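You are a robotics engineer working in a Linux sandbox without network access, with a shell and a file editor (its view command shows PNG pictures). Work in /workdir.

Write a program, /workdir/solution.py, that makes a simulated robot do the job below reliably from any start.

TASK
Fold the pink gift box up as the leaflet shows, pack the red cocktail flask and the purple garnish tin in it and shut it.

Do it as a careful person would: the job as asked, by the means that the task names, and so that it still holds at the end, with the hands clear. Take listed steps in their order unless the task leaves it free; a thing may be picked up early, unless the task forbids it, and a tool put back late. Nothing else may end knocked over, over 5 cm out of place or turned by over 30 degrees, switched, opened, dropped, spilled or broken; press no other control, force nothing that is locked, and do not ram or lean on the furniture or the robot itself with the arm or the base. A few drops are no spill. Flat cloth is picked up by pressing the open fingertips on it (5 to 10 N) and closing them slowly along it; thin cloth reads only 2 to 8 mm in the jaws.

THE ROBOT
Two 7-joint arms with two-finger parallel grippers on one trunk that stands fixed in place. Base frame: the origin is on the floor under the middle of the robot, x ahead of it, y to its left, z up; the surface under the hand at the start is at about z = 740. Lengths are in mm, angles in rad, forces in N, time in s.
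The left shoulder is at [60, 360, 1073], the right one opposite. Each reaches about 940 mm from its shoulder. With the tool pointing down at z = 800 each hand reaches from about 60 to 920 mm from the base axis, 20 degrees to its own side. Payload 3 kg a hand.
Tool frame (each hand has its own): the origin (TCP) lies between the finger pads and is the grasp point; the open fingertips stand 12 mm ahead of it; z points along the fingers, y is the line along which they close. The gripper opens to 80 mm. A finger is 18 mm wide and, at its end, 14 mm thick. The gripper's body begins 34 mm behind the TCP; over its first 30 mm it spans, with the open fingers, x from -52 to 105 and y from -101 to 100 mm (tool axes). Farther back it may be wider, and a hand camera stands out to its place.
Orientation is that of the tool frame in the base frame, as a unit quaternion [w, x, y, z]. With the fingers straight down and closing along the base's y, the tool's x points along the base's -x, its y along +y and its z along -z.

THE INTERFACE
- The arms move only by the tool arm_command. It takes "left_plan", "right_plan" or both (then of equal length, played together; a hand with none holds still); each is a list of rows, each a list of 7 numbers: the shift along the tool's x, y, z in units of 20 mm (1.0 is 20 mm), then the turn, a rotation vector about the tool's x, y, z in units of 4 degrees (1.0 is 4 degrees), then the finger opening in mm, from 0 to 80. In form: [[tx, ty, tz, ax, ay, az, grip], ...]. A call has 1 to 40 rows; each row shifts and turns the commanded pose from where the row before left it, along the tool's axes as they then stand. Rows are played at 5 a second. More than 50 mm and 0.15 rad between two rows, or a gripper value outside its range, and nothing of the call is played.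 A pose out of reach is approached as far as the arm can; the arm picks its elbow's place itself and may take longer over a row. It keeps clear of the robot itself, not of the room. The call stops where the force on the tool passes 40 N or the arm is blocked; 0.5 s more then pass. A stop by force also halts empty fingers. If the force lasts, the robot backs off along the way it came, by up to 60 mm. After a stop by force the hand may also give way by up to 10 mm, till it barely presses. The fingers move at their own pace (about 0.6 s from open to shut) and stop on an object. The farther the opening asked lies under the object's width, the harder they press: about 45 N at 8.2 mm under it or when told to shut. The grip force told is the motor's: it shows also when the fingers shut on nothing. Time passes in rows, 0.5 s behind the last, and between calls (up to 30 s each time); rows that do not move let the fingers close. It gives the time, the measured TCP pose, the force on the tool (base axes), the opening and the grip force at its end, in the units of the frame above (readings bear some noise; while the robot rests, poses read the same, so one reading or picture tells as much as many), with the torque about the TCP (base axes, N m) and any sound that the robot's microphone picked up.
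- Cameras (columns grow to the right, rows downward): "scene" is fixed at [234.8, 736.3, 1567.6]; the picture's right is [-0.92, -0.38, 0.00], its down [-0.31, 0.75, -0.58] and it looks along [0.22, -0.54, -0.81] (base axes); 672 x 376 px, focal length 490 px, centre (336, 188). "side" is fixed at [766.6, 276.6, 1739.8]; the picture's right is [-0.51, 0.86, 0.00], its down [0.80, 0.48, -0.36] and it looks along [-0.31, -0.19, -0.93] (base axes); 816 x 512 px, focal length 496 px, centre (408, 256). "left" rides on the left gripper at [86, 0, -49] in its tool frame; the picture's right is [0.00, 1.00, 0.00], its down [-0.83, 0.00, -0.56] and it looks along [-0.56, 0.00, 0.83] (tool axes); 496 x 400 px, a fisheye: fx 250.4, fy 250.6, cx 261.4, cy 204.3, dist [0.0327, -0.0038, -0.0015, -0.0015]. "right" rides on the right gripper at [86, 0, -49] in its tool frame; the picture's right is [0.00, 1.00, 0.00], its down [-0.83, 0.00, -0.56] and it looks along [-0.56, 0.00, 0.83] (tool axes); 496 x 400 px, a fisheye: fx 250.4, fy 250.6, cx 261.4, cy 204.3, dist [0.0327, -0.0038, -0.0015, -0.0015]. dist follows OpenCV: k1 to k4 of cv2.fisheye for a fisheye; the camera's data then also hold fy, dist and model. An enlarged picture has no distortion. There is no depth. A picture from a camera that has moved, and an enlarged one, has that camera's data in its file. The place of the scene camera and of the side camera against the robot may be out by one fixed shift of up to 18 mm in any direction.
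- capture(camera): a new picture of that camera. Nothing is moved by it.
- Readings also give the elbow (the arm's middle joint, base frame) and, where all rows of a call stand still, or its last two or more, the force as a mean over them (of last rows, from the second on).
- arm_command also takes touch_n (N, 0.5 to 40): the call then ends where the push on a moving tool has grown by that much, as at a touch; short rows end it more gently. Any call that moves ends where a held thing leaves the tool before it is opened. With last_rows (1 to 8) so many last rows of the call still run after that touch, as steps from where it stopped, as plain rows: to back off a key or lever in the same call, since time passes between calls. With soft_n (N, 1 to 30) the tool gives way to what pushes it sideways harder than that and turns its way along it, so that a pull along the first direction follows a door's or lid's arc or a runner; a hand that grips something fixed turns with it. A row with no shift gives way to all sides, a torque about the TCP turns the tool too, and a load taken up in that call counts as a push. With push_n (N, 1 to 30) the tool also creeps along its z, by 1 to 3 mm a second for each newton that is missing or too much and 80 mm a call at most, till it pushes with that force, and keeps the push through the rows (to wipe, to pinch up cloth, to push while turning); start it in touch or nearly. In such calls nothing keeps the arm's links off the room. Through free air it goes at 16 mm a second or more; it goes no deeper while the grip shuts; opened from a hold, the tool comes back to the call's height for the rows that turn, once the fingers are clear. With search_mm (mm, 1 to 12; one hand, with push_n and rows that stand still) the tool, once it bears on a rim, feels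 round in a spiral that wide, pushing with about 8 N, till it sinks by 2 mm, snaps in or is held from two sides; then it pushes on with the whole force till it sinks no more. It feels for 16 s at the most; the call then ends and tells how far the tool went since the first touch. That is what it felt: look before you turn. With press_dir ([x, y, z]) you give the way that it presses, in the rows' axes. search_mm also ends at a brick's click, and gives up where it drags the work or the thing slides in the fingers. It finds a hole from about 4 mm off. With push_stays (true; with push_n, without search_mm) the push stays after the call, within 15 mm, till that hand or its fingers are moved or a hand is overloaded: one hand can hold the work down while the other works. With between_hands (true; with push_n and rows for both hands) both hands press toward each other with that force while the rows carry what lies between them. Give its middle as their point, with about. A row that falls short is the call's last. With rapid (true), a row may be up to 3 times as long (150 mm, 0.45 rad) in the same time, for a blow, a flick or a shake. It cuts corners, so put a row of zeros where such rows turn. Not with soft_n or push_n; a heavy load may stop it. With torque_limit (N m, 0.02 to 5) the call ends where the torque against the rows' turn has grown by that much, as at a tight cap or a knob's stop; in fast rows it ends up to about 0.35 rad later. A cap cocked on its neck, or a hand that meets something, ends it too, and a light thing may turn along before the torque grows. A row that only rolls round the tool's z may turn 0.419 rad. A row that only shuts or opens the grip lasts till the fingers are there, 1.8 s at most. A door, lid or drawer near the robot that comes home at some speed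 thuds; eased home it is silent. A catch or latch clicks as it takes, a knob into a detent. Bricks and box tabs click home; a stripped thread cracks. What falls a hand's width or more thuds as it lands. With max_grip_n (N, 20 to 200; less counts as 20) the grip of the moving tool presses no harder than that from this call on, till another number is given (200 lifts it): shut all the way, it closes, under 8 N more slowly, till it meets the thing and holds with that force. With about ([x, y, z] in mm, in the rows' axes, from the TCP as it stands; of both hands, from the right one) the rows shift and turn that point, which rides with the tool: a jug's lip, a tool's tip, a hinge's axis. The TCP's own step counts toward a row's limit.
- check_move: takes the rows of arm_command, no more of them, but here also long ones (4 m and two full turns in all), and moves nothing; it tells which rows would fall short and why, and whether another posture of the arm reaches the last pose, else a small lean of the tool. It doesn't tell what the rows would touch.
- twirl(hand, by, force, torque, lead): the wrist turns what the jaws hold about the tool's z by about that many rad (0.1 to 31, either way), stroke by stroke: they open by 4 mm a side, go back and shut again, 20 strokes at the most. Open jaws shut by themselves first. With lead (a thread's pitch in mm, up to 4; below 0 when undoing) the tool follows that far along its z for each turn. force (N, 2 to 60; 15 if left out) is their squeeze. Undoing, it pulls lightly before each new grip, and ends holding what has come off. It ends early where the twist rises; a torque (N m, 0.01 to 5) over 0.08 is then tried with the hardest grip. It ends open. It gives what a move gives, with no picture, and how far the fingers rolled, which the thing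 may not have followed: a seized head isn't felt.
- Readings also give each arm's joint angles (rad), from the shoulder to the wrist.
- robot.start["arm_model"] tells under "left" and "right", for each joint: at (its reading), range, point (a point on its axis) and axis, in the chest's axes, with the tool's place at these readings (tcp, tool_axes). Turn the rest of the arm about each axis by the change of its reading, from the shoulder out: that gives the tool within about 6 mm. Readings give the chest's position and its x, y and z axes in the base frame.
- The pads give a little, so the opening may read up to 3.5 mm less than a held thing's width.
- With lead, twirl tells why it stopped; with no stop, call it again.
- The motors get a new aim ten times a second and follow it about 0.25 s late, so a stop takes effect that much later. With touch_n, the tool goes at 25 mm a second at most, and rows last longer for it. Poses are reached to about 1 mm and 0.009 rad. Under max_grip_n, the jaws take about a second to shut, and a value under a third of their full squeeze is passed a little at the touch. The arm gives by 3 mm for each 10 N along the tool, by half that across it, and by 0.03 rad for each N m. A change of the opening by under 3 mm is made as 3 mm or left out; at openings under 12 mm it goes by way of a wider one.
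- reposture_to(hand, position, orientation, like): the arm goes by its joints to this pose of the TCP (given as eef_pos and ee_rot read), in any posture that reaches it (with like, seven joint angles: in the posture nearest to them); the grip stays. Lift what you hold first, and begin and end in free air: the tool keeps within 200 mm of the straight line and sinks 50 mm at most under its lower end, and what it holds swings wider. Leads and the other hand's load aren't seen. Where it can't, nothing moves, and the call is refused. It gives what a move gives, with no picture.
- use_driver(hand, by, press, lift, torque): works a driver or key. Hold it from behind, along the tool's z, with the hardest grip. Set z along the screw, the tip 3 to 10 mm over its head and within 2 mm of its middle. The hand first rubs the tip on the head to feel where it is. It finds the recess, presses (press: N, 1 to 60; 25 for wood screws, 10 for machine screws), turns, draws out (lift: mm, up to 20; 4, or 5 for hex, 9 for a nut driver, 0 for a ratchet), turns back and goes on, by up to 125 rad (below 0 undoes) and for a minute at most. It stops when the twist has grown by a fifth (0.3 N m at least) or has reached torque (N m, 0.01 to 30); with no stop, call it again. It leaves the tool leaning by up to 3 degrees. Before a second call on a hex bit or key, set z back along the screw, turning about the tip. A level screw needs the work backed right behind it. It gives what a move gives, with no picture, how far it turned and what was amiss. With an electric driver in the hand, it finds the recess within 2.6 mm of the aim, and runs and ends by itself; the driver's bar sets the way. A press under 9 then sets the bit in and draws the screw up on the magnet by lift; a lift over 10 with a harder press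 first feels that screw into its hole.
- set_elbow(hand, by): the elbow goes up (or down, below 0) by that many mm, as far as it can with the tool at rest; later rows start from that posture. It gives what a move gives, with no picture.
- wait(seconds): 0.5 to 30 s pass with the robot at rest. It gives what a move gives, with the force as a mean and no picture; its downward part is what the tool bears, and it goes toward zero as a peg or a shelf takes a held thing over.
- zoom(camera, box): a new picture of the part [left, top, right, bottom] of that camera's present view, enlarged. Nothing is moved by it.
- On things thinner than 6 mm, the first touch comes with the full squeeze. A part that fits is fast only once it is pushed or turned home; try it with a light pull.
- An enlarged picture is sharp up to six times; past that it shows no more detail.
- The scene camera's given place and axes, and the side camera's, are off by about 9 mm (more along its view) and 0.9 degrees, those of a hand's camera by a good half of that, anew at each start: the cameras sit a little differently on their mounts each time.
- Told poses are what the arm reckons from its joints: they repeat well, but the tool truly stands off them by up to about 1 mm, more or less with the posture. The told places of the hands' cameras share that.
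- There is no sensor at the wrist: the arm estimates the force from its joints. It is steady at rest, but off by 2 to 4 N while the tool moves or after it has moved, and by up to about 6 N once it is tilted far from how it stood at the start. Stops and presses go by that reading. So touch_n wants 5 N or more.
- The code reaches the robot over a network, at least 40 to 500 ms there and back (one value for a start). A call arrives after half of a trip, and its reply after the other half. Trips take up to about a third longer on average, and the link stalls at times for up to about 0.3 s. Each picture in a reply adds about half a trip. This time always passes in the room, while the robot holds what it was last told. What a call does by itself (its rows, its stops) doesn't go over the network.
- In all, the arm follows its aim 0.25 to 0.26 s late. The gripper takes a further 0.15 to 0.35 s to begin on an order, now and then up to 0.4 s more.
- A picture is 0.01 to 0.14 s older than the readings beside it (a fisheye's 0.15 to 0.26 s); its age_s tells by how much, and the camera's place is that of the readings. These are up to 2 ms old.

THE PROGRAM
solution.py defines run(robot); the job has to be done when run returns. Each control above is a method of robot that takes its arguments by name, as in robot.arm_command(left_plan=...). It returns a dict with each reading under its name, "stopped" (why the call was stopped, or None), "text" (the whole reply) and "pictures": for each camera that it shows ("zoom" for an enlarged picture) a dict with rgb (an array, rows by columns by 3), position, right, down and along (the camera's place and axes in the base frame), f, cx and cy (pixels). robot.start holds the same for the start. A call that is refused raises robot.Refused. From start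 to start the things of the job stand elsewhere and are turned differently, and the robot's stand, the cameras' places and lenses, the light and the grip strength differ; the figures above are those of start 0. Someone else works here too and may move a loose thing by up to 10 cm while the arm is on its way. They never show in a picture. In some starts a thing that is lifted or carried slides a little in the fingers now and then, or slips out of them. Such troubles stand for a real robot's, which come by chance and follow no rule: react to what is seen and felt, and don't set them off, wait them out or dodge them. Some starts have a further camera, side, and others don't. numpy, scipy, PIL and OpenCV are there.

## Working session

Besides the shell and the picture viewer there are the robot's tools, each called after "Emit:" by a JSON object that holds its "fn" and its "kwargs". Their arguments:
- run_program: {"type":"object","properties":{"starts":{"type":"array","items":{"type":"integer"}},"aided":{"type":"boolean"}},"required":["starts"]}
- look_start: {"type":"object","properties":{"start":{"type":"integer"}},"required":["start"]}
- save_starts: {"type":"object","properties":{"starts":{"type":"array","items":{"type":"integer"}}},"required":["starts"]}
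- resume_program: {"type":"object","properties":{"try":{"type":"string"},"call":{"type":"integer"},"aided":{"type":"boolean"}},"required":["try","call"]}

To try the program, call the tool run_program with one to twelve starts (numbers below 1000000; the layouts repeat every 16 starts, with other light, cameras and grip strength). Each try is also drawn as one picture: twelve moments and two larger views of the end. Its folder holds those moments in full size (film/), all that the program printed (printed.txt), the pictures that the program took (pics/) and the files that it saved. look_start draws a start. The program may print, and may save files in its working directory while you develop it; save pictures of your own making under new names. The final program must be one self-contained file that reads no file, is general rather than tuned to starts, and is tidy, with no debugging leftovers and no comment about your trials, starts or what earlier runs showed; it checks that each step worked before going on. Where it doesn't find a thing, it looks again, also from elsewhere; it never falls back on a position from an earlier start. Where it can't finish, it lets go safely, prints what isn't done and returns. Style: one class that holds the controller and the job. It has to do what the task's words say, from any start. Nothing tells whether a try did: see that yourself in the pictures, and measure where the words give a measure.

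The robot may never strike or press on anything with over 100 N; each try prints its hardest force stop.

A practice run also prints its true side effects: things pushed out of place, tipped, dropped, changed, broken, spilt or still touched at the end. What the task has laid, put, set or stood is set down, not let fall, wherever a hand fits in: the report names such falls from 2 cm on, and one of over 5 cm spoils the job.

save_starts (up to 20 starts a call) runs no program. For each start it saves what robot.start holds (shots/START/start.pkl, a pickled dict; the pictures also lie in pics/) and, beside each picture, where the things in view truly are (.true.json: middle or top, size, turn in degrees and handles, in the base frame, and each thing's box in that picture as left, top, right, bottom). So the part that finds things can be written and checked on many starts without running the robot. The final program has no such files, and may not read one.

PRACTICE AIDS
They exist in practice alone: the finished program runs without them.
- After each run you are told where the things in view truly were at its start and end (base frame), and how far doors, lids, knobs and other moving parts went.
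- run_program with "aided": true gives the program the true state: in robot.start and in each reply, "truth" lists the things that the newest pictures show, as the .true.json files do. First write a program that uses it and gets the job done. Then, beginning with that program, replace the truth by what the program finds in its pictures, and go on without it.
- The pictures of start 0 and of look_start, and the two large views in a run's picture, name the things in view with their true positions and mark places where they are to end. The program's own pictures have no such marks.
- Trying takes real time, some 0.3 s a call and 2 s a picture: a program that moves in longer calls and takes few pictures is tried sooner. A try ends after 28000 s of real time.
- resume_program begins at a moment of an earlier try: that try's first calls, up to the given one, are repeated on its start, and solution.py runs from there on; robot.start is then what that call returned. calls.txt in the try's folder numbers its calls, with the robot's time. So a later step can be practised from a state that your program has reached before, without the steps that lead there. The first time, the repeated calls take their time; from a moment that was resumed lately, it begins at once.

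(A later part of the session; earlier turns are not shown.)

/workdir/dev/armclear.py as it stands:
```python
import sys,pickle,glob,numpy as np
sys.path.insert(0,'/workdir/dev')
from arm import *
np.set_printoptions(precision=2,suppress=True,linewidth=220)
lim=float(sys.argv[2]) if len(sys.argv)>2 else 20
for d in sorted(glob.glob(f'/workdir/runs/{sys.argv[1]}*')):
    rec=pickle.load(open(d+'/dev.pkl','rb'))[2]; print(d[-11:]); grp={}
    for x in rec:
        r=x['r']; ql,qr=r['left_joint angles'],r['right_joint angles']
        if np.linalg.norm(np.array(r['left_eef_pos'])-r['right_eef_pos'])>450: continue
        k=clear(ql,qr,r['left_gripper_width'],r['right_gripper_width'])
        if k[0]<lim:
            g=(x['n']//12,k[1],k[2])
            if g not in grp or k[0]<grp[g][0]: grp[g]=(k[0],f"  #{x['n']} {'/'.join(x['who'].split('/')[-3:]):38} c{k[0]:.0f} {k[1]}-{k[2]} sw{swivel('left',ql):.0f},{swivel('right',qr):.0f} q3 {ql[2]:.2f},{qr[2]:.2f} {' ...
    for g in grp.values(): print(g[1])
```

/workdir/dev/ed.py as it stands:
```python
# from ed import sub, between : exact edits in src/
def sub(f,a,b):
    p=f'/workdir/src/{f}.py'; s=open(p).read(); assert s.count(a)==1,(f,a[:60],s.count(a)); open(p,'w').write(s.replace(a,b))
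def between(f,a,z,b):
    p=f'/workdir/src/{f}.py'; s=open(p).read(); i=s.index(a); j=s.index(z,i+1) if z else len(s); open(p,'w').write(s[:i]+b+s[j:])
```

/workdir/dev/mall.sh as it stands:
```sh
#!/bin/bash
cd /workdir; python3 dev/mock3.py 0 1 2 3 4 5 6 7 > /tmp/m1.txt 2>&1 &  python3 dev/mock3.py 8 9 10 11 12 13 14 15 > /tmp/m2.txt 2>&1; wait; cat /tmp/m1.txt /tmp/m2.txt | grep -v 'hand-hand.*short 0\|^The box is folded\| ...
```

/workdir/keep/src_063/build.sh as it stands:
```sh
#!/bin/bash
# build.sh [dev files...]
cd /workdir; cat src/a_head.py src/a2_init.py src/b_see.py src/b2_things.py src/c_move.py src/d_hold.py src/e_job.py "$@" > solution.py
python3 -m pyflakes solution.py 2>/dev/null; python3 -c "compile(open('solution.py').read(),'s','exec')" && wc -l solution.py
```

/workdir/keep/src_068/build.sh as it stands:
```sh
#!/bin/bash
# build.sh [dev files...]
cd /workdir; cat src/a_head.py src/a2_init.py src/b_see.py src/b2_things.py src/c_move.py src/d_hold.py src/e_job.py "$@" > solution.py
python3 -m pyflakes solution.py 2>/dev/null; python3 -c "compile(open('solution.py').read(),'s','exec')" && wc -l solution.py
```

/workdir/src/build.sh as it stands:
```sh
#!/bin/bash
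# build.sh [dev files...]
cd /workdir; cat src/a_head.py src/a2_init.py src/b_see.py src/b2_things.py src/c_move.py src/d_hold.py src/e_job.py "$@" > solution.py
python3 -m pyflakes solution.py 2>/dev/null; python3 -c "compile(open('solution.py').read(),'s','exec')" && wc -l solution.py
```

```bash
cd /workdir && python3 dev/trace.py 068_start44 436 535 -b -c | cut -c1-200; python3 dev/armclear.py 068 12 | head -40
```

```text
#436 806 travel/straighten l[117.8  75.9 124.4] F[-1  2  0] g35.6 r[-299.8   76.1  259.7] F[ 1  1 -3] g80.0 c266 motor-hand T(441,145,90) fr90 ri89 in91 fl48 s+90 w+90 fe+90 be+86 s-89 fe-90 be-85 
#438 809 look/travel l[117.9  75.9 124.4] F[-2  0  0] g35.6 r[-200.    70.2  259.8] F[ 0 -1 -1] g80.0 c168 motor-hand w-92 
#441 814 approach/travel l[ 75.6  -0.3 126.2] F[-1 -2 -1] g0.0 r[-202.6   69.   259.8] F[ 1  0 -2] g80.0 c61 motor-hand be-85 
#443 816 seat_front/press l[75.8  0.9 60.7] F[ 1 -1 -1] g0.0 r[-202.7   68.4  260. ] F[ 0  0 -2] g80.0 c140 l6-hand ba36 
#444 818 seat_front/press l[76.1  0.6 56.3] F[ 1 -1  3] g0.0 r[-202.6   68.5  260. ] F[ 0  0 -2] g80.0 c140 l6-hand in90 
#445 820 seat_front/press l[75.7  0.6 55.9] F[ 0 -1 23] g0.0 d[-0.9 -0.9  6.3] r[-202.7   68.7  260.1] F[ 0  0 -2] g80.0 c141 l6-hand ri90 in89 
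#446 822 release/rise l[ 75.5   1.3 145.1] F[ 0  0 -1] g0.0 r[-202.6   68.4  259.8] F[ 0  1 -2] g80.0 c55 motor-hand  
#448 823 travel/straighten l[ 75.6   1.2 144.9] F[-1  1 -1] g0.0 r[-202.5   68.4  260. ] F[-1  0 -2] g80.0 c72 motor-hand  
#449 825 travel/straighten l[ 74.9   1.2 144.7] F[ 0  1 -1] g0.0 r[-202.7   68.4  260. ] F[ 1  0 -2] g80.0 c78 motor-hand  
#450 826 travel/straighten l[ 75.5   1.3 144.6] F[ 1  0 -1] g0.0 r[-202.6   68.5  260. ] F[ 1  0 -2] g80.0 c81 motor-hand  
#452 829 park/travel l[354.4 -10.2 288.2] F[-1  0 -1] g80.0 r[-202.6   68.4  260. ] F[ 0  0 -2] g80.0 c311 upper-motor ba36 w-92 
#453 831 travel/straighten l[354.3 -10.2 288.5] F[ 0  0 -2] g80.0 r[-202.6   68.4  259.9] F[ 1  1 -2] g80.0 c310 upper-motor  
#455 835 look/travel l[210.   20.5 139. ] F[ 0  0 -2] g80.0 r[-202.6   68.3  259.9] F[ 1  1 -2] g80.0 c180 motor-hand fr90 ri90 in89 fe+90 fe-90 
#458 837 travel/straighten l[210.2  20.2 139. ] F[0 0 0] g80.0 r[-202.4   68.1  260. ] F[ 1  1 -3] g80.0 c181 motor-hand  
#460 842 pick/travel l[210.2  20.2 139. ] F[ 0  0 -2] g80.0 r[-476.4 -298.   107.8] F[ 1  0 -3] g76.0 c462 strap-elbow ba36 be-85 
#463 844 pack/pick l[210.2  20.1 139. ] F[-1  0  0] g80.0 r[-474.2 -300.4   38.8] F[ 1  0 -1] g76.0 c459 strap-elbow  
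#465 846 pack/pick l[210.2  20.2 139.1] F[-1  0 -1] g80.0 r[-474.6 -299.9    8.8] F[ 0  0 -1] g76.0 c455 motor-elbow  
#466 848 pick/grip l[210.2  20.2 139.1] F[-1  0 -1] g80.0 r[-474.2 -299.8    9.1] F[ 1  0 -1] g51.6 c456 motor-elbow  
#467 849 pack/pick l[210.1  20.1 139. ] F[-1  0 -1] g80.0 r[-474.8 -300.1   23.6] F[ 0 -1 -3] g51.6 c458 motor-elbow  
#469 856 deliver/haul l[210.3  20.2 139. ] F[-1  1 -2] g80.0 r[20.4 -9.  87.5] F[ 1  0 -4] g51.6 d[0.4 0.4 2.5] c34 motor-motor w-92 
#471 857 deliver/put l[210.   20.7 139. ] F[-1  1 -2] g80.0 r[20.2 -9.2 87.1] F[ 0  0 -3] g51.6 d[0.1 0.3 2.1] c33 motor-motor  
#472 861 deliver/put l[210.   20.7 139. ] F[-1  1 -2] g80.0 r[20.8 -9.5 17.4] F[-1  0 -3] g51.6 d[ 0.7 -0.   1.9] c71 motor-motor  
#473 862 deliver/put l[210.   20.7 139. ] F[-1  1 -2] g80.0 r[20.3 -9.  12.6] F[ 1  1 -3] g51.6 c74 motor-motor  
#474 864 put/grip l[210.   20.7 139. ] F[-1  1 -2] g80.0 r[20.4 -9.  12.6] F[ 1  1 -2] g59.6 c74 motor-motor T(441,148,90) 
#475 865 put/rise l[210.1  20.6 138.9] F[ 1 -2 -2] g80.0 r[20.6 -8.4 84.2] F[-1  1 -2] g59.6 c34 motor-motor  
#476 867 pack_things/pack l[209.9  20.7 139.1] F[ 0 -1 -2] g80.0 r[ 20.   -9.3 131.7] F[ 0 -1 -3] g79.6 c24 motor-motor  
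#480 871 park/travel l[210.3  20.6 138.8] F[-1  0 -1] g80.0 r[-315.9   -1.7  289.4] F[ 0  0 -1] g79.6 c307 motor-hand fl48 w+90 
#482 873 travel/straighten l[210.2  20.5 139. ] F[-1 -1 -2] g80.0 r[-315.9   -1.7  289.5] F[ 1  1 -2] g79.6 c302 motor-hand  
#484 876 approach/travel l[ 0.5 76.4 95.7] F[-1  0 -2] g35.8 r[-316.2   -2.   289.5] F[ 0  0 -1] g79.6 c178 l6-hand ba36 be+86 be-85 
#486 878 stand_clear/let_go l[ 0.6 76.5 95.6] F[ 0  1 -2] g35.8 r[-316.2   -1.9  289.5] F[ 0  0 -1] g79.6 c178 l6-hand  
#487 879 let_go/grip l[ 0.6 76.5 95.7] F[ 0  1 -2] g35.8 r[-316.2   -1.9  289.5] F[ 0  0 -2] g79.6 c178 l6-hand  
#488 880 stand_clear/let_go l[ -0.4  77.  175.9] F[ 0  1 -1] g35.8 r[-316.1   -1.9  289.4] F[ 0  0 -1] g79.6 c174 l6-hand  
#489 882 travel/straighten l[ -0.8  77.4 176.2] F[ 0 -1 -2] g35.8 r[-316.2   -1.6  289.5] F[ 0  0 -2] g79.6 c174 l6-hand  
#491 886 park/travel l[355.3 -10.5 287. ] F[0 0 0] g80.0 r[-316.    -1.8  289.5] F[ 0  0 -2] g79.6 c429 motor-hand w-92 
#492 887 find_box/overviews l[254.6   0.6 288.3] F[-1  0 -2] g80.0 r[-315.2   -1.4  288.6] F[ 0  0 -2] g79.6 c345 motor-hand in89 fe+90 fe-90 
#499 894 approach/travel l[-0.3 80.  96.3] F[-1  0 -1] g35.6 r[-317.2   -0.1  288.6] F[ 0  0 -2] g79.6 c181 l6-hand s+90 be+86 s-89 
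#501 895 square_up/pinch_side l[-0.2 77.4 36.8] F[ 0  1 -2] g35.6 r[-318.3   -1.   288.7] F[ 1  1 -1] g79.6 c191 l6-hand  
#502 897 pinch_side/grip l[-0.2 77.5 36.7] F[ 0  1 -1] g2.6 r[-318.4   -1.1  288.6] F[ 1  0 -1] g79.6 c191 l6-hand T(440,148,90) s+89 be+85 
#504 900 square_up/carry l[ 1.8 66.4 36.6] F[-1  2  5] g2.6 r[-318.4   -1.1  288.6] F[ 1  1 -1] g79.6 c190 l6-hand T(450,150,90) 
#505 901 release/let_go l[ 0.1 77.7 36.6] F[-1  0 -1] g2.6 r[-320.1   10.8  288.6] F[ 1  1 -1] g79.6 c191 l6-hand  
#506 902 let_go/grip l[ 0.6 77.1 36.5] F[-2  0 -2] g35.6 r[-320.1   10.8  288.6] F[ 1  1 -1] g79.6 c190 l6-hand T(451,150,90) 
#507 903 release/let_go l[  0.7  79.1 131.2] F[ 0  1 -2] g35.6 r[-320.    10.7  288.6] F[ 0  0 -1] g79.6 c178 l6-hand  
#508 905 travel/straighten l[  0.9  78.8 131.3] F[-1 -1 -2] g35.6 r[-319.9   10.7  288.6] F[ 0  0 -2] g79.6 c179 l6-hand  
#510 908 look/travel l[210.1  20.7 139.6] F[ 0 -1 -3] g80.0 r[-320.1   10.7  288.6] F[ 1  0 -2] g79.6 c311 motor-hand w-92 
#514 911 travel/straighten l[210.9  18.9 139.6] F[ 1 -1 -2] g80.0 r[-319.4    9.6  288.8] F[ 2  0 -2] g79.6 c311 motor-hand  
#516 914 pick/travel l[210.9  18.9 139.7] F[-1  0 -1] g80.0 r[-416.5   13.7  108.7] F[ 1  0 -2] g75.6 c395 motor-motor  
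#519 916 pack/pick l[210.9  18.9 139.7] F[ 0 -1 -1] g80.0 r[-416.5   12.1   39. ] F[ 1 -1 -2] g75.6 c391 motor-motor  
#521 919 pack/pick l[210.8  18.9 139.7] F[ 0 -1 -1] g80.0 r[-416.5   11.8    8.7] F[ 1  0 -1] g75.6 c391 motor-strap  
#522 920 pick/grip l[210.8  18.9 139.7] F[ 0 -1 -1] g80.0 r[-416.5   11.8    8.8] F[ 1  0 -1] g50.4 c391 motor-strap  
#523 921 pack/pick l[210.8  19.  139.7] F[ 0 -1  0] g80.0 r[-416.4   12.1   24. ] F[ 1  0 -3] g50.4 c392 motor-motor  
#525 930 deliver/haul l[210.5  18.9 139.7] F[-1  0 -1] g80.0 r[-40.5  -0.4  83.9] F[ 1  0 -3] g50.4 c75 motor-motor ba36 be+85 be-85 
#527 932 deliver/put l[210.5  19.  139.7] F[-1  1 -1] g80.0 r[-40.6  -0.6  84. ] F[ 0  0 -2] g50.4 c75 motor-motor  
#528 935 deliver/put l[210.5  18.8 139.6] F[ 2  1 -1] g80.0 r[-41.   -0.3  13.8] F[ 1  0 -1] g50.4 c101 motor-motor  
#529 937 deliver/put l[210.5  18.9 139.7] F[ 1  1 -1] g80.0 r[-40.6  -0.7  11.9] F[0 1 3] g50.4 c103 motor-motor  
#530 939 put/grip l[210.5  18.8 139.6] F[ 1  1 -1] g80.0 r[-40.5  -0.7  12. ] F[ 1  0 -1] g59.4 c101 motor-motor  
#531 940 put/rise l[210.4  18.8 139.6] F[ 1  1 -3] g80.0 r[-41.5  -1.7  80.7] F[ 0  0 -2] g59.4 c72 motor-motor w-92 
#532 942 pack_things/pack l[210.5  18.8 139.6] F[ 1  1 -3] g80.0 r[-40.4  -0.8 128.8] F[ 1  0 -3] g80.0 c66 motor-motor w+90 
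#534 943 travel/straighten l[210.5  18.9 139.7] F[ 1  0 -2] g80.0 r[-40.5  -0.9 129.1] F[ 0  0 -3] g80.0 c77 motor-motor  
#535 944 travel/straighten l[210.5  18.8 139.6] F[ 1  0 -2] g80.0 r[-40.6  -0.9 128.8] F[ 0  0 -3] g80.0 c77 motor-motor  
068_start32
  #188 _run_code/fold_ears/fold_ear           c10 motor-l7 sw-5,15 q3 -0.20,0.46 
  #261 fold_front/raise_front/dwell           c4 hand-hand sw2,15 q3 0.20,0.46 
068_start34
  #297 _run_code/fold_front/raise_front       c5 hand-hand sw0,16 q3 0.04,0.45 
068_start38
  #289 _run_code/fold_front/raise_front       c5 hand-hand sw2,15 q3 0.17,0.43 
068_start39
  #278 _run_code/fold_front/raise_front       c5 hand-hand sw-1,18 q3 -0.03,0.45 
068_start40
  #297 fold_front/raise_front/dwell           c6 hand-hand sw2,16 q3 0.17,0.45 
068_start44
  #161 fold_ears/fold_ear/dwell               c7 motor-l7 sw-6,15 q3 -0.24,0.46 
  #197 _run_code/fold_ears/fold_ear           c9 motor-motor sw2,-11 q3 0.19,-0.28 
  #233 _run_code/fold_front/raise_front       c6 hand-hand sw2,15 q3 0.23,0.45 
068_start45
  #186 fold_ears/fold_ear/dwell               c8 motor-l7 sw-6,15 q3 -0.23,0.46 
  #221 _run_code/fold_ears/fold_ear           c11 motor-motor sw2,-11 q3 0.15,-0.28 
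  #258 fold_front/raise_front/dwell           c4 hand-hand sw2,15 q3 0.19,0.45 
068_start46
  #215 _run_code/fold_front/raise_front       c6 hand-hand sw0,17 q3 0.01,0.44 
  #216 fold_front/raise_front/dwell           c6 hand-hand sw0,17 q3 0.01,0.43 
```

```bash
cd /workdir && ls runs/068_start46; tail -12 runs/068_start46/printed.txt | cut -c1-300
```

```text
calls.txt
dev.pkl
film
film.png
log.txt
pics
printed.txt
solution.py
```

```bash
cd /workdir && grep -h -o "#[0-9]* [a-z_]* [lr]* n[0-9]* [0-9.]*" runs/06[678]_start*/log.txt | awk '{n=substr($4,2)+0; if (n<60 || $5<0.78) print $2,$3,n,$5}' | sort | uniq -c | sort -k4 -n | head -60
```

```text
      1 pinch_side l 36 0.92
      1 pinch_side l 41 0.93
      1 pinch_side l 47 0.94
      1 pinch_side l 49 0.91
      1 pinch_side l 50 0.91
      1 pinch_side l 50 0.96
      1 pinch_side l 57 0.89
      1 pinch_side l 64 0.75
      1 find_box l 66 0.25
      1 find_box l 95 0.37
      1 find_box l 100 0.40
      1 find_box l 100 0.46
      1 find_box l 100 0.47
      1 find_box l 110 0.32
      1 find_box l 113 0.48
      1 find_box l 114 0.47
      1 find_box l 116 0.48
      1 find_box l 123 0.38
      1 find_box l 131 0.42
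      1 find_box l 144 0.45
```

View /workdir/runs/068_start46/film.png

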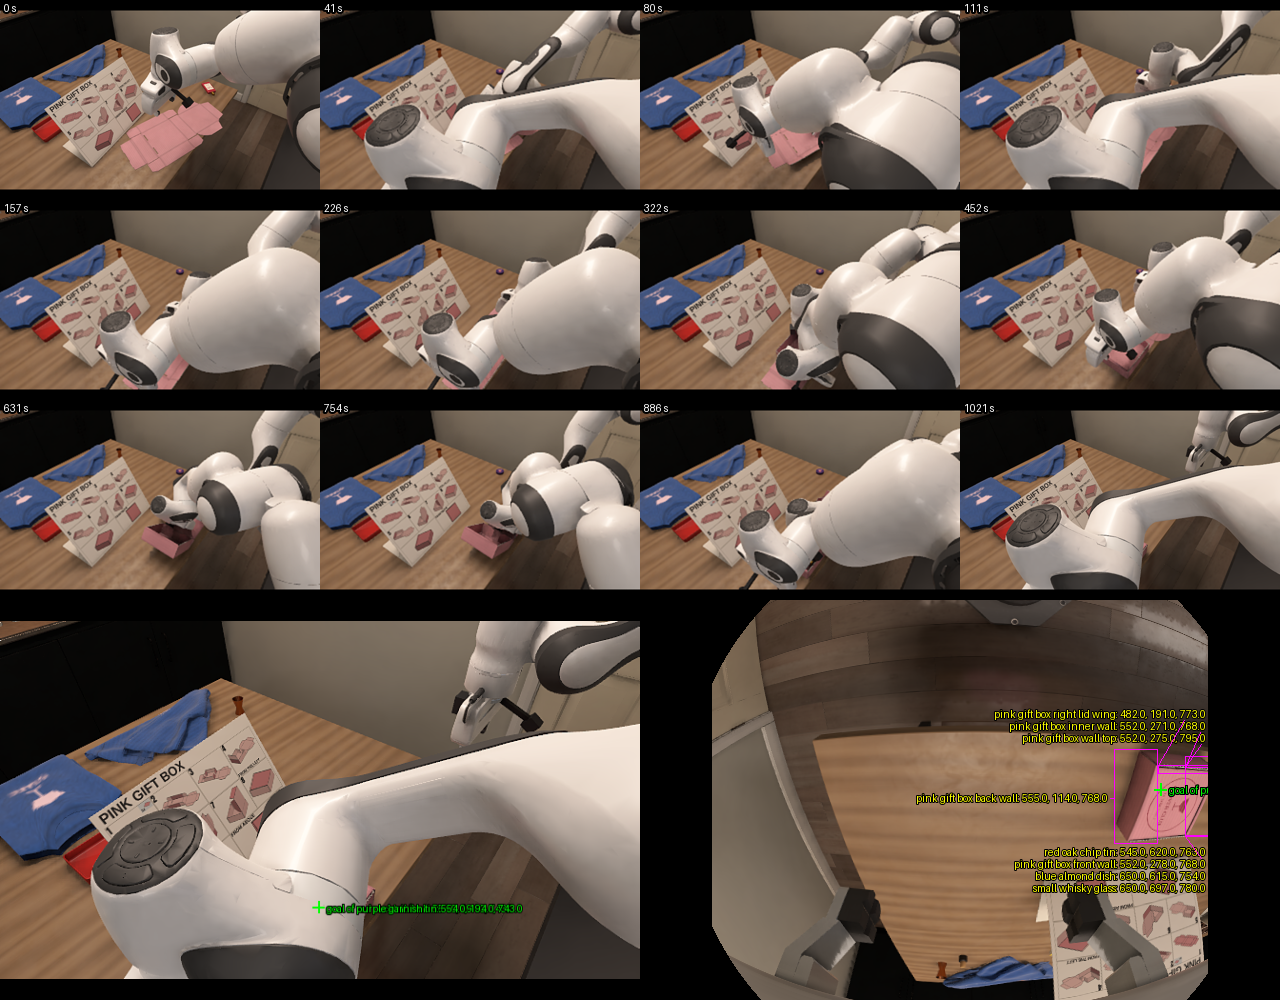

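```bash
cd /workdir && grep -o "#[0-9]* pinch_side [lr]* n[0-9]* [0-9.]*" runs/06[678]_start*/log.txt | awk '{n=substr($4,2)+0; if (n<90) print $1,$3,n,$5}' | sed 's#runs/##; s#/log.txt##' | head -80; grep -n "def refine" -A42 src/b_see.py
```

```text
066_start64:#382 l 79 0.79
066_start64:#400 l 60 0.92
066_start64:#497 l 88 0.83
067_start32:#171 r 88 0.99
067_start32:#296 l 77 0.96
067_start32:#315 l 89 1.00
067_start32:#494 l 57 0.89
067_start33:#165 r 82 0.89
067_start35:#600 l 47 0.94
067_start36:#336 l 83 0.81
067_start36:#354 l 67 1.00
067_start39:#170 r 89 0.99
067_start39:#197 r 80 0.90
067_start39:#414 l 50 0.91
067_start39:#582 l 64 0.96
067_start44:#283 l 68 1.00
067_start44:#463 l 81 0.94
067_start44:#498 l 41 0.93
067_start44:#560 l 89 0.92
067_start47:#311 l 88 1.00
067_start47:#386 l 80 0.89
067_start47:#405 l 49 0.91
067_start47:#497 l 77 0.78
068_start32:#320 l 88 0.98
068_start32:#459 l 64 0.75
068_start32:#547 l 85 0.93
068_start34:#510 l 82 0.85
068_start34:#553 l 66 0.96
068_start39:#172 r 88 0.87
068_start40:#213 r 86 0.95
068_start40:#504 l 84 0.92
068_start40:#594 l 87 0.96
068_start44:#294 l 71 1.00
068_start44:#425 l 78 0.88
068_start44:#485 l 36 0.92
068_start44:#500 l 50 0.96
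068_start44:#547 l 87 0.93
068_start45:#177 r 88 0.95
068_start45:#317 l 75 0.99
068_start45:#449 l 69 0.84
068_start46:#267 l 75 0.96
068_start46:#295 l 89 0.93
068_start46:#413 l 61 0.82
068_start46:#456 l 60 0.97
068_start46:#524 l 81 0.83
176:    def refine(self, views, state, spread, spans=(9, 5, 3, 3)):
177-        """Fit the named values to the edges in the views; spread is how far each may be off.
178-
179-        Gives the state, the uncertainty of each value, the number of edge points
180-        that agree with it and their share of all that say anything.
181-        """
182-        names, prior, state = list(spread), dict(state), dict(state)
183-        sigma = np.array([spread[n] for n in names], float)
184-        for span in spans:
185-            pairs = [self.match_edges(view, state, span) for view in views]
186-
187-            def misfit(trial):
188-                return np.concatenate([
189-                    np.einsum('ni,ni->n', self.project(view, self.outline(trial, lift)[index], trial) - found, normal)
190-                    for view, (index, lift, found, normal, _) in zip(views, pairs)])
191-            error = misfit(state)
192-            slope = np.column_stack([(misfit({**state, n: state[n] + 0.05}) - error) / 0.05 for n in names])
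193-            gone = np.array([state[n] - prior[n] for n in names])
194-            change = np.zeros(len(names))
195-            for scale in (span, span / 2, span / 4, span / 4):
196-                weight = 1 / (1 + ((error + slope @ change) / scale) ** 2) ** 2 / EDGE_NOISE ** 2
197-                stiffness = slope.T @ (slope * weight[:, None]) + np.diag(sigma ** -2)
198-                change = -np.linalg.solve(stiffness, slope.T @ (weight * error) + gone / sigma ** 2)
199-            for name, delta in zip(names, change):
200-                state[name] += delta
201-        error = np.abs(error + slope @ change)
202-        agree = int((error < 2).sum())
203-        share = agree / max(1, len(error) + sum(pair[4] for pair in pairs))
204-        return state, dict(zip(names, np.sqrt(np.diag(np.linalg.inv(stiffness))))), agree, share
205-
206-    def slide(self, views, state, steps=(12, 6, 3)):
207-        """Shift and turn the model for as long as it covers the pink better."""
208-        best = self.agreement(views, state)
209-        for step in steps:
210-            for _ in range(12):
211-                trials = [{**state, name: state[name] + sign * step / (4 if name == 'yaw' else 1)}
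212-                          for name in POSE for sign in (1, -1)]
213-                scores = [self.agreement(views, trial) for trial in trials]
214-                if max(scores) <= best:
215-                    break
216-                best, state = max(scores), trials[int(np.argmax(scores))]
217-        return state
218-
```

```bash
cd /workdir && python3 - <<'E'
import sys; sys.path.insert(0,'dev')
from ed import sub
sub('c_move',"            if count >= 40 and share >= 0.66:\n","            if count >= 25 and share >= (0.66 if count >= 40 else 0.85):\n")
E
src/build.sh && wc -l solution.py && awk 'length>120' solution.py | wc -l; python3 -m pyflakes solution.py 2>&1 | head; grep -n -i "devlog\|truth\|pickle\|open(" solution.py; time dev/mall.sh 2>&1 | tail -40
```

```text
1724 solution.py
1724 solution.py
0
python3.13: No module named pyflakes
   haul tin right z 165 n 26 from [-475.  -23.] turn -90
START 9 {'flask': 82, 'tin': 117} calls 512 time 952 [551.  180.3] reposture (60, 6)
  fold_ear                                        0 motor-motor    sw[12, -9] short 0 lim 0.27 l4
  crease_flap/fold                               16 cam-hand       sw[17, 4] short 0 lim 0.56 r4
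   haul flask right z 165 n 26 from [-424.  -77.] turn 16
   haul tin right z 165 n 18 from [-447. -255.] turn -90
START 10 {'flask': 54, 'tin': 200} calls 510 time 946 [551.  180.3] reposture (58, 6)
  fold_ear                                        0 motor-motor    sw[12, -9] short 0 lim 0.27 l4
  crease_flap/fold                               16 cam-hand       sw[17, 4] short 0 lim 0.56 r4
   haul flask right z 165 n 26 from [-528.   -8.] turn -47
   haul tin right z 165 n 18 from [-394. -233.] turn -90
START 11 {'flask': 146, 'tin': 148} calls 517 time 957 [501.  165.3] reposture (65, 6)
  fold_ear                                        3 motor-motor    sw[5, -10] short 0 lim 0.14 l4
  crease_flap/fold                               16 cam-hand       sw[13, 2] short 0 lim 0.38 r4
   haul flask right z 165 n 18 from [-482. -289.] turn -64
   haul tin right z 165 n 26 from [-417.   14.] turn -90
START 12 {'flask': 237, 'tin': 59} calls 525 time 974 [451.  150.3] reposture (73, 8)
  fold_ear                                        8 motor-motor    sw[4, -11] short 0 lim 0.06 l4
  crease_flap/fold                               16 cam-hand       sw[12, 2] short 0 lim 0.22 r4
   haul flask right z 45 n 10 from [-412. -174.] turn 0
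   put right flask [ 570. -250.  755.] 69 False False
   haul flask right z 165 n 26 from [-400. -119.] turn -69
   haul tin right z 165 n 18 from [-333. -292.] turn -90
START 13 {'flask': -13, 'tin': 163} calls 558 time 1014 [451.  150.3] reposture (81, 13)
  fold_ear                                        7 motor-motor    sw[3, -11] short 0 lim 0.06 l4
  crease_flap/fold                               16 cam-hand       sw[12, 2] short 0 lim 0.22 r4
   haul flask right z 165 n 26 from [-512.  -54.] turn 36
   haul tin right z 165 n 18 from [-550. -281.] turn -90
START 14 {'flask': 132, 'tin': 288} calls 511 time 952 [551.  180.3] reposture (59, 6)
  raise_far_side/fold                            17 motor-l6       sw[3, 14] short 0 lim 0.47 l4
  fold_ear                                        0 motor-motor    sw[12, -9] short 0 lim 0.27 l4
  crease_flap/fold                               16 cam-hand       sw[17, 4] short 0 lim 0.56 r4
   haul flask right z 45 n 10 from [-407.  -65.] turn 0
   put right flask [ 800. -230.  755.] 238 False False
   haul flask right z 165 n 18 from [-391. -202.] turn -58
   haul tin right z 165 n 26 from [-404.   -6.] turn -90
START 15 {'flask': 140, 'tin': 46} calls 548 time 1006 [601.   160.99] reposture (46, 6)
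  raise_far_side/fold                            15 motor-l6       sw[2, 15] short 0 lim 0.41 r2
  fold_ear                                       -1 motor-motor    sw[13, -8] short 0 lim 0.43 l4
  crease_flap/fold                               16 cam-hand       sw[12, 5] short 0 lim 0.59 l7
real	1m56.788s
user	3m44.362s
sys	0m0.356s
```

Emit:
{"fn": "run_program", "kwargs": {"starts": [84,85,86,87,88,89,90,91,92,93,94,95]}}

```text
start 84: the program ran to its end; ended at 1109 s after 551 calls; force stops 0; side effects: none; picture: runs/069_start84/film.png
truly, at the start (base frame, mm): pink gift box middle [671.0, 89.0, 741.0], turned -160.0 degrees; red cocktail flask middle [585.0, -340.0, 749.0], turned -5.0 degrees; pink gift box inside top [671.0, 87.0, 743.0], turned -160.0 degrees; purple garnish tin middle [791.0, -290.0, 748.0], turned 149.0 degrees; pink gift box wall top middle [622.0, 218.0, 741.0], turned to -0.0 degrees (shut 90.0, open 0.0); pink gift box front wall middle [633.0, 190.0, 741.0], turned to -0.0 degrees (shut 90.0, open 0.0); pink gift box inner wall middle [612.0, 246.0, 741.0], turned to -0.0 degrees (shut 90.0, open 0.0); pink gift box left front ear middle [729.0, 225.0, 741.0], turned to -0.0 degrees (shut 90.0, open 0.0); pink gift box right front ear middle [536.0, 153.0, 741.0], turned to -0.0 degrees (shut 90.0, open 0.0); pink gift box left side middle [767.0, 125.0, 741.0], turned to -0.0 degrees (shut 90.0, open 0.0); pink gift box right side middle [574.0, 53.0, 741.0], turned to -0.0 degrees (shut 90.0, open 0.0); pink gift box right lid wing middle [659.0, -145.0, 741.0], turned to 0.0 degrees (shut 90.0, open 0.0); pink gift box back wall middle [708.0, -13.0, 741.0], turned to -0.0 degrees (shut 90.0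, open 0.0); leaflet middle [938.0, 345.0, 873.0], turned -90.0 degrees; pink gift box left back ear middle [805.0, 24.0, 741.0], turned to 0.0 degrees (shut 90.0, open 0.0); pink gift box right back ear middle [612.0, -48.0, 741.0], turned to 0.0 degrees (shut 90.0, open 0.0)
truly, at the end (base frame, mm): pink gift box middle [599.0, 176.0, 741.0], turned -180.0 degrees; red cocktail flask middle [593.0, 195.0, 752.0], turned -90.0 degrees; purple garnish tin middle [597.0, 133.0, 751.0], turned 58.0 degrees; red oak chip tin middle [595.0, 620.0, 763.0], turned -90.0 degrees; pink gift box wall top middle [598.0, 254.0, 794.0], turned to 90.9 degrees (shut 90.0, open 0.0); pink gift box right front ear middle [551.0, 254.0, 768.0], turned to 89.6 degrees (shut 90.0, open 0.0); oak smoker top middle [592.0, 713.0, 759.0], turned -90.0 degrees; pink gift box front wall middle [598.0, 258.0, 768.0], turned to 89.5 degrees (shut 90.0, open 0.0); pink gift box lid flap middle [598.0, 246.0, 778.0], turned to 89.0 degrees (shut 90.0, open 0.0); blue almond dish middle [700.0, 615.0, 754.0], turned -90.0 degrees; pink gift box right back ear middle [552.0, 97.0, 768.0], turned to 89.5 degrees (shut 90.0, open 0.0); pink gift box inner wall middle [598.0, 250.0, 768.0], turned to 88.4 degrees (shut 90.0, open 0.0); pink gift box back wall middle [599.0, 93.0, 768.0], turned to 87.5 degrees (shut 90.0, open 0.0); pink gift box left front ear middle [646.0, 254.0, 768.0], turned to 89.6 degrees (shut 90.0, open 0.0); small whisky glass middle [700.0, 697.0, 780.0], turned -90.0 degrees; pink gift box right lid wing middle [526.0, 172.0, 777.0], turned to 88.0 degrees (shut 90.0, open 0.0)
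truly, parts that move: pink gift box wall top turns from 90 (shut) to 0 (open) degrees: -0 at the start, -0.2 to 97 on the way, 90.9 at the end; pink gift box front wall turns from 90 (shut) to 0 (open) degrees: -0 at the start, -1.2 to 90.5 on the way, 89.5 at the end; pink gift box inner wall turns from 90 (shut) to 0 (open) degrees: -0 at the start, -0.1 to 99.9 on the way, 88.4 at the end; pink gift box left front ear turns from 90 (shut) to 0 (open) degrees: -0 at the start, -0.5 to 139.5 on the way, 89.6 at the end; pink gift box right front ear turns from 90 (shut) to 0 (open) degrees: -0 at the start, -0 to 138 on the way, 89.6 at the end; pink gift box left side turns from 90 (shut) to 0 (open) degrees: -0 at the start, -0 to 134.6 on the way, 89.3 at the end; pink gift box right side turns from 90 (shut) to 0 (open) degrees: -0 at the start, -0 to 126.7 on the way, 89.7 at the end; pink gift box right lid wing turns from 90 (shut) to 0 (open) degrees: 0 at the start, -0.3 to 150.2 on the way, 88 at the end
The box is folded, packed and shut.

start 85: the program ran to its end; ended at 899 s after 538 calls; force stops 0; side effects: none; picture: runs/069_start85/film.png
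truly, at the start (base frame, mm): pink gift box middle [588.0, 75.0, 741.0], turned 172.0 degrees; red cocktail flask middle [637.0, -339.0, 749.0], turned 161.0 degrees; pink gift box inside top [588.0, 73.0, 743.0], turned 172.0 degrees; purple garnish tin middle [532.0, -333.0, 748.0], turned -108.0 degrees; pink gift box right front ear middle [502.0, 196.0, 741.0], turned to -0.0 degrees (shut 90.0, open 0.0); pink gift box lid flap middle [543.0, -231.0, 741.0], turned to 0.0 degrees (shut 90.0, open 0.0); pink gift box right side middle [486.0, 90.0, 741.0], turned to -0.0 degrees (shut 90.0, open 0.0); pink gift box front wall middle [604.0, 182.0, 741.0], turned to -0.0 degrees (shut 90.0, open 0.0); pink gift box wall top middle [608.0, 212.0, 741.0], turned to -0.0 degrees (shut 90.0, open 0.0); pink gift box inner wall middle [613.0, 241.0, 741.0], turned to -0.0 degrees (shut 90.0, open 0.0); pink gift box right back ear middle [471.0, -16.0, 741.0], turned to 0.0 degrees (shut 90.0, open 0.0); pink gift box lid middle [558.0, -134.0, 741.0], turned to 0.0 degrees (shut 90.0, open 0.0); pink gift box right lid wing middle [466.0, -124.0, 741.0], turned to 0.0 degrees (shut 90.0, open 0.0); pink gift box back wall middle [573.0, -32.0, 741.0], turned to -0.0 degrees (shut 90.0, open 0.0); pink gift box left front ear middle [706.0, 167.0, 741.0], turned to -0.0 degrees (shut 90.0, open 0.0); pink gift box left side middle [690.0, 60.0, 741.0], turned to -0.0 degrees (shut 90.0, open 0.0)
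truly, at the end (base frame, mm): pink gift box middle [554.0, 201.0, 741.0], turned -176.0 degrees; red cocktail flask middle [547.0, 221.0, 752.0], turned 93.0 degrees; pink gift box inside top [554.0, 200.0, 743.0], turned -176.0 degrees; purple garnish tin middle [555.0, 165.0, 751.0], turned 165.0 degrees; red oak chip tin middle [545.0, 620.0, 763.0], turned -90.0 degrees; pink gift box wall top middle [549.0, 280.0, 795.0], turned to 89.3 degrees (shut 90.0, open 0.0); pink gift box right front ear middle [502.0, 277.0, 768.0], turned to 89.6 degrees (shut 90.0, open 0.0); pink gift box front wall middle [549.0, 283.0, 768.0], turned to 89.5 degrees (shut 90.0, open 0.0); pink gift box lid flap middle [550.0, 272.0, 776.0], turned to 88.7 degrees (shut 90.0, open 0.0); pink gift box inner wall middle [549.0, 276.0, 768.0], turned to 89.9 degrees (shut 90.0, open 0.0); blue almond dish middle [650.0, 615.0, 754.0], turned -90.0 degrees; oak smoker top middle [542.0, 713.0, 759.0], turned -90.0 degrees; pink gift box left front ear middle [597.0, 283.0, 768.0], turned to 89.6 degrees (shut 90.0, open 0.0); small whisky glass middle [650.0, 697.0, 780.0], turned -90.0 degrees; pink gift box right back ear middle [512.0, 120.0, 768.0], turned to 89.5 degrees (shut 90.0, open 0.0); pink gift box lid middle [555.0, 195.0, 796.0], turned to 90.9 degrees (shut 90.0, open 0.0)
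truly, parts that move: pink gift box right front ear turns from 90 (shut) to 0 (open) degrees: -0 at the start, -0 to 136.4 on the way, 89.6 at the end; pink gift box lid flap turns from 90 (shut) to 0 (open) degrees: 0 at the start, 0 to 118.4 on the way, 88.7 at the end; pink gift box right side turns from 90 (shut) to 0 (open) degrees: -0 at the start, -0 to 126.8 on the way, 89.6 at the end; pink gift box front wall turns from 90 (shut) to 0 (open) degrees: -0 at the start, -1.6 to 90.5 on the way, 89.5 at the end; pink gift box wall top turns from 90 (shut) to 0 (open) degrees: -0 at the start, -0.2 to 97.9 on the way, 89.3 at the end; pink gift box inner wall turns from 90 (shut) to 0 (open) degrees: -0 at the start, -0.1 to 108.6 on the way, 89.9 at the end; pink gift box right back ear turns from 90 (shut) to 0 (open) degrees: 0 at the start, 0 to 138 on the way, 89.5 at the end; pink gift box lid turns from 90 (shut) to 0 (open) degrees: 0 at the start, -1.2 to 90.9 on the way, 90.9 at the end
The box is folded, packed and shut.

start 86: the program ran to its end; ended at 1054 s after 613 calls; force stops 0; side effects: none; picture: runs/069_start86/film.png
truly, at the start (base frame, mm): pink gift box middle [531.0, 234.0, 741.0], turned 163.0 degrees; red cocktail flask middle [584.0, -161.0, 749.0], turned 16.0 degrees; pink gift box inside top [531.0, 232.0, 743.0], turned 163.0 degrees; purple garnish tin middle [465.0, -154.0, 748.0], turned -42.0 degrees; pink gift box right side middle [433.0, 264.0, 741.0], turned to -0.0 degrees (shut 90.0, open 0.0); pink gift box right front ear middle [464.0, 367.0, 741.0], turned to -0.0 degrees (shut 90.0, open 0.0); pink gift box right back ear middle [401.0, 161.0, 741.0], turned to 0.0 degrees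 (shut 90.0, open 0.0); pink gift box front wall middle [563.0, 337.0, 741.0], turned to -0.0 degrees (shut 90.0, open 0.0); pink gift box back wall middle [499.0, 130.0, 741.0], turned to -0.0 degrees (shut 90.0, open 0.0); pink gift box left lid wing middle [556.0, 1.0, 741.0], turned to 0.0 degrees (shut 90.0, open 0.0); pink gift box wall top middle [572.0, 366.0, 741.0], turned to -0.0 degrees (shut 90.0, open 0.0); pink gift box inner wall middle [581.0, 394.0, 741.0], turned to -0.0 degrees (shut 90.0, open 0.0); pink gift box left side middle [630.0, 203.0, 741.0], turned to -0.0 degrees (shut 90.0, open 0.0); pink gift box lid flap middle [440.0, -62.0, 741.0], turned to 0.0 degrees (shut 90.0, open 0.0); pink gift box left front ear middle [661.0, 306.0, 741.0], turned to -0.0 degrees (shut 90.0, open 0.0); pink gift box left back ear middle [598.0, 100.0, 741.0], turned to 0.0 degrees (shut 90.0, open 0.0)
truly, at the end (base frame, mm): pink gift box middle [494.0, 183.0, 741.0], turned -177.0 degrees; red cocktail flask middle [487.0, 203.0, 752.0], turned -87.0 degrees; purple garnish tin middle [495.0, 146.0, 751.0], turned -129.0 degrees; pink gift box wall top middle [491.0, 262.0, 795.0], turned to 90.2 degrees (shut 90.0, open 0.0); pink gift box front wall middle [491.0, 265.0, 768.0], turned to 89.5 degrees (shut 90.0, open 0.0); pink gift box right front ear middle [444.0, 260.0, 768.0], turned to 89.6 degrees (shut 90.0, open 0.0); pink gift box lid flap middle [491.0, 253.0, 775.0], turned to 88.0 degrees (shut 90.0, open 0.0); pink gift box inner wall middle [491.0, 258.0, 768.0], turned to 89.0 degrees (shut 90.0, open 0.0); pink gift box left front ear middle [538.0, 264.0, 768.0], turned to 89.6 degrees (shut 90.0, open 0.0); pink gift box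 right back ear middle [450.0, 103.0, 768.0], turned to 89.5 degrees (shut 90.0, open 0.0); pink gift box back wall middle [498.0, 101.0, 768.0], turned to 87.6 degrees (shut 90.0, open 0.0); red oak chip tin middle [495.0, 770.0, 763.0], turned -90.0 degrees; pink gift box left back ear middle [545.0, 107.0, 768.0], turned to 89.4 degrees (shut 90.0, open 0.0); pink gift box lid middle [495.0, 176.0, 795.0], turned to 91.6 degrees (shut 90.0, open 0.0); blue almond dish middle [600.0, 765.0, 754.0], turned -90.0 degrees; pink gift box right lid wing middle [423.0, 177.0, 775.0], turned to 91.5 degrees (shut 90.0, open 0.0)
truly, parts that move: pink gift box right side turns from 90 (shut) to 0 (open) degrees: -0 at the start, -0 to 126.5 on the way, 89.8 at the end; pink gift box right front ear turns from 90 (shut) to 0 (open) degrees: -0 at the start, -0 to 137.2 on the way, 89.6 at the end; pink gift box right back ear turns from 90 (shut) to 0 (open) degrees: 0 at the start, 0 to 142.2 on the way, 89.5 at the end; pink gift box front wall turns from 90 (shut) to 0 (open) degrees: -0 at the start, -1.2 to 90.5 on the way, 89.5 at the end; pink gift box back wall turns from 90 (shut) to 0 (open) degrees: -0 at the start, -2.2 to 90.5 on the way, 87.6 at the end; pink gift box left lid wing turns from 90 (shut) to 0 (open) degrees: 0 at the start, 0 to 154.2 on the way, 92.1 at the end; pink gift box wall top turns from 90 (shut) to 0 (open) degrees: -0 at the start, -0.2 to 97.4 on the way, 90.2 at the end; pink gift box inner wall turns from 90 (shut) to 0 (open) degrees: -0 at the start, -0.1 to 101.9 on the way, 89 at the end
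The box is folded, packed and shut.

start 87: the program ran to its end; ended at 1157 s after 717 calls; force stops 0; side effects: none; picture: runs/069_start87/film.png
truly, at the start (base frame, mm): pink gift box middle [638.0, 234.0, 741.0], turned 161.0 degrees; red cocktail flask middle [784.0, -68.0, 749.0], turned -30.0 degrees; pink gift box inside top [638.0, 232.0, 743.0], turned 161.0 degrees; purple garnish tin middle [594.0, -173.0, 748.0], turned -81.0 degrees; pink gift box right side middle [540.0, 266.0, 741.0], turned to -0.0 degrees (shut 90.0, open 0.0); pink gift box right front ear middle [575.0, 368.0, 741.0], turned to -0.0 degrees (shut 90.0, open 0.0); pink gift box front wall middle [673.0, 336.0, 741.0], turned to -0.0 degrees (shut 90.0, open 0.0); pink gift box wall top middle [682.0, 365.0, 741.0], turned to -0.0 degrees (shut 90.0, open 0.0); pink gift box inner wall middle [691.0, 393.0, 741.0], turned to -0.0 degrees (shut 90.0, open 0.0); pink gift box right back ear middle [506.0, 164.0, 741.0], turned to 0.0 degrees (shut 90.0, open 0.0); pink gift box lid flap middle [540.0, -60.0, 741.0], turned to 0.0 degrees (shut 90.0, open 0.0); pink gift box back wall middle [604.0, 131.0, 741.0], turned to -0.0 degrees (shut 90.0, open 0.0); pink gift box left lid wing middle [657.0, 1.0, 741.0], turned to 0.0 degrees (shut 90.0, open 0.0); pink gift box left side middle [736.0, 201.0, 741.0], turned to -0.0 degrees (shut 90.0, open 0.0); pink gift box left front ear middle [770.0, 303.0, 741.0], turned to -0.0 degrees (shut 90.0, open 0.0); pink gift box lid middle [571.0, 33.0, 741.0], turned to -0.0 degrees (shut 90.0, open 0.0)
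truly, at the end (base frame, mm): pink gift box middle [605.0, 179.0, 741.0], turned -179.0 degrees; red cocktail flask middle [604.0, 200.0, 752.0], turned 90.0 degrees; pink gift box inside top [605.0, 178.0, 743.0], turned -179.0 degrees; purple garnish tin middle [605.0, 142.0, 751.0], turned -175.0 degrees; pink gift box wall top middle [604.0, 258.0, 795.0], turned to 88.6 degrees (shut 90.0, open 0.0); pink gift box front wall middle [604.0, 261.0, 768.0], turned to 89.5 degrees (shut 90.0, open 0.0); pink gift box lid flap middle [604.0, 250.0, 774.0], turned to 87.9 degrees (shut 90.0, open 0.0); pink gift box inner wall middle [604.0, 254.0, 768.0], turned to 90.7 degrees (shut 90.0, open 0.0); pink gift box right back ear middle [559.0, 100.0, 768.0], turned to 89.5 degrees (shut 90.0, open 0.0); pink gift box back wall middle [606.0, 97.0, 768.0], turned to 87.6 degrees (shut 90.0, open 0.0); pink gift box left front ear middle [652.0, 259.0, 768.0], turned to 89.6 degrees (shut 90.0, open 0.0); pink gift box right lid wing middle [533.0, 175.0, 775.0], turned to 90.3 degrees (shut 90.0, open 0.0); pink gift box right side middle [529.0, 178.0, 768.0], turned to 89.7 degrees (shut 90.0, open 0.0); pink gift box lid middle [605.0, 172.0, 795.0], turned to 91.7 degrees (shut 90.0, open 0.0); pink gift box left back ear middle [654.0, 102.0, 768.0], turned to 89.4 degrees (shut 90.0, open 0.0); red oak chip tin middle [595.0, 820.0, 763.0], turned -90.0 degrees
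truly, parts that move: pink gift box right side turns from 90 (shut) to 0 (open) degrees: -0 at the start, -0 to 127 on the way, 89.7 at the end; pink gift box right front ear turns from 90 (shut) to 0 (open) degrees: -0 at the start, -0 to 133.8 on the way, 89.6 at the end; pink gift box front wall turns from 90 (shut) to 0 (open) degrees: -0 at the start, -1.1 to 90.7 on the way, 89.5 at the end; pink gift box wall top turns from 90 (shut) to 0 (open) degrees: -0 at the start, -0.2 to 97.8 on the way, 88.6 at the end; pink gift box inner wall turns from 90 (shut) to 0 (open) degrees: -0 at the start, -0.1 to 103.8 on the way, 90.7 at the end; pink gift box right back ear turns from 90 (shut) to 0 (open) degrees: 0 at the start, 0 to 137.8 on the way, 89.5 at the end; pink gift box lid flap turns from 90 (shut) to 0 (open) degrees: 0 at the start, 0 to 115.3 on the way, 87.9 at the end; pink gift box back wall turns from 90 (shut) to 0 (open) degrees: -0 at the start, -2.2 to 90.5 on the way, 87.6 at the end
fold in a wing: the box does not look as it should
fold in a wing: the box does not look as it should
fold in a wing: the box does not look as it should
The box is folded, packed and shut.

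start 88: the program ran to its end; ended at 970 s after 623 calls; force stops 0; side effects: none; picture: runs/069_start88/film.png
truly, at the start (base frame, mm): pink gift box middle [571.0, 160.0, 741.0], turned -150.0 degrees; red cocktail flask middle [535.0, -191.0, 749.0], turned -138.0 degrees; pink gift box inside top [572.0, 158.0, 743.0], turned -150.0 degrees; purple garnish tin middle [853.0, -189.0, 748.0], turned 52.0 degrees; pink gift box front wall middle [516.0, 253.0, 741.0], turned to -0.0 degrees (shut 90.0, open 0.0); pink gift box wall top middle [501.0, 279.0, 741.0], turned to -0.0 degrees (shut 90.0, open 0.0); pink gift box inner wall middle [486.0, 305.0, 741.0], turned to -0.0 degrees (shut 90.0, open 0.0); pink gift box left front ear middle [606.0, 305.0, 741.0], turned to -0.0 degrees (shut 90.0, open 0.0); pink gift box right front ear middle [428.0, 201.0, 741.0], turned to -0.0 degrees (shut 90.0, open 0.0); pink gift box left side middle [660.0, 212.0, 741.0], turned to -0.0 degrees (shut 90.0, open 0.0); pink gift box right side middle [482.0, 108.0, 741.0], turned to -0.0 degrees (shut 90.0, open 0.0); pink gift box back wall middle [625.0, 66.0, 741.0], turned to -0.0 degrees (shut 90.0, open 0.0); pink gift box left back ear middle [714.0, 119.0, 741.0], turned to 0.0 degrees (shut 90.0, open 0.0); pink gift box right back ear middle [536.0, 15.0, 741.0], turned to 0.0 degrees (shut 90.0, open 0.0); leaflet middle [824.0, 422.0, 873.0], turned -82.0 degrees; pink gift box lid flap middle [727.0, -107.0, 741.0], turned to 0.0 degrees (shut 90.0, open 0.0)
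truly, at the end (base frame, mm): pink gift box middle [496.0, 177.0, 741.0], turned -176.0 degrees; red cocktail flask middle [491.0, 196.0, 752.0], turned -86.0 degrees; pink gift box inside top [496.0, 175.0, 743.0], turned -176.0 degrees; purple garnish tin middle [499.0, 136.0, 751.0], turned -34.0 degrees; pink gift box wall top middle [490.0, 255.0, 794.0], turned to 91.8 degrees (shut 90.0, open 0.0); pink gift box front wall middle [490.0, 258.0, 768.0], turned to 89.5 degrees (shut 90.0, open 0.0); pink gift box right front ear middle [443.0, 251.0, 768.0], turned to 89.6 degrees (shut 90.0, open 0.0); pink gift box lid flap middle [491.0, 247.0, 774.0], turned to 87.7 degrees (shut 90.0, open 0.0); pink gift box inner wall middle [490.0, 251.0, 768.0], turned to 87.5 degrees (shut 90.0, open 0.0); pink gift box left front ear middle [537.0, 258.0, 768.0], turned to 89.6 degrees (shut 90.0, open 0.0); pink gift box right back ear middle [454.0, 95.0, 768.0], turned to 89.5 degrees (shut 90.0, open 0.0); pink gift box back wall middle [502.0, 94.0, 768.0], turned to 87.6 degrees (shut 90.0, open 0.0); red oak chip tin middle [495.0, 770.0, 763.0], turned -90.0 degrees; pink gift box left back ear middle [549.0, 102.0, 768.0], turned to 89.5 degrees (shut 90.0, open 0.0); pink gift box lid middle [496.0, 170.0, 795.0], turned to 92.0 degrees (shut 90.0, open 0.0); blue almond dish middle [600.0, 765.0, 754.0], turned -90.0 degrees
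truly, parts that move: pink gift box front wall turns from 90 (shut) to 0 (open) degrees: -0 at the start, -0.9 to 90.5 on the way, 89.5 at the end; pink gift box wall top turns from 90 (shut) to 0 (open) degrees: -0 at the start, -0.1 to 97.8 on the way, 91.8 at the end; pink gift box inner wall turns from 90 (shut) to 0 (open) degrees: -0 at the start, -0 to 106.6 on the way, 87.5 at the end; pink gift box left front ear turns from 90 (shut) to 0 (open) degrees: -0 at the start, -0 to 140.8 on the way, 89.6 at the end; pink gift box right front ear turns from 90 (shut) to 0 (open) degrees: -0 at the start, -0 to 140.1 on the way, 89.6 at the end; pink gift box left side turns from 90 (shut) to 0 (open) degrees: -0 at the start, -0 to 133.6 on the way, 89.4 at the end; pink gift box right side turns from 90 (shut) to 0 (open) degrees: -0 at the start, -0 to 126.9 on the way, 89.9 at the end; pink gift box back wall turns from 90 (shut) to 0 (open) degrees: -0 at the start, -2.1 to 90.5 on the way, 87.6 at the end
The box is folded, packed and shut.

start 89: the program ran to its end; ended at 1017 s after 556 calls; force stops 0; side effects: none; picture: runs/069_start89/film.png
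truly, at the start (base frame, mm): pink gift box middle [596.0, 134.0, 741.0], turned 168.0 degrees; red cocktail flask middle [683.0, -238.0, 749.0], turned 111.0 degrees; pink gift box inside top [596.0, 132.0, 743.0], turned 168.0 degrees; purple garnish tin middle [574.0, -295.0, 748.0], turned -170.0 degrees; pink gift box front wall middle [619.0, 240.0, 741.0], turned to -0.0 degrees (shut 90.0, open 0.0); pink gift box wall top middle [625.0, 269.0, 741.0], turned to -0.0 degrees (shut 90.0, open 0.0); pink gift box left front ear middle [719.0, 217.0, 741.0], turned to -0.0 degrees (shut 90.0, open 0.0); pink gift box inner wall middle [632.0, 298.0, 741.0], turned to -0.0 degrees (shut 90.0, open 0.0); leaflet middle [880.0, 310.0, 873.0], turned -88.0 degrees; pink gift box left side middle [697.0, 112.0, 741.0], turned to -0.0 degrees (shut 90.0, open 0.0); pink gift box right front ear middle [518.0, 261.0, 741.0], turned to -0.0 degrees (shut 90.0, open 0.0); pink gift box right side middle [495.0, 156.0, 741.0], turned to -0.0 degrees (shut 90.0, open 0.0); pink gift box lid flap middle [530.0, -168.0, 741.0], turned to 0.0 degrees (shut 90.0, open 0.0); pink gift box left lid wing middle [641.0, -95.0, 741.0], turned to 0.0 degrees (shut 90.0, open 0.0); pink gift box back wall middle [573.0, 28.0, 741.0], turned to -0.0 degrees (shut 90.0, open 0.0); pink gift box left back ear middle [674.0, 7.0, 741.0], turned to 0.0 degrees (shut 90.0, open 0.0)
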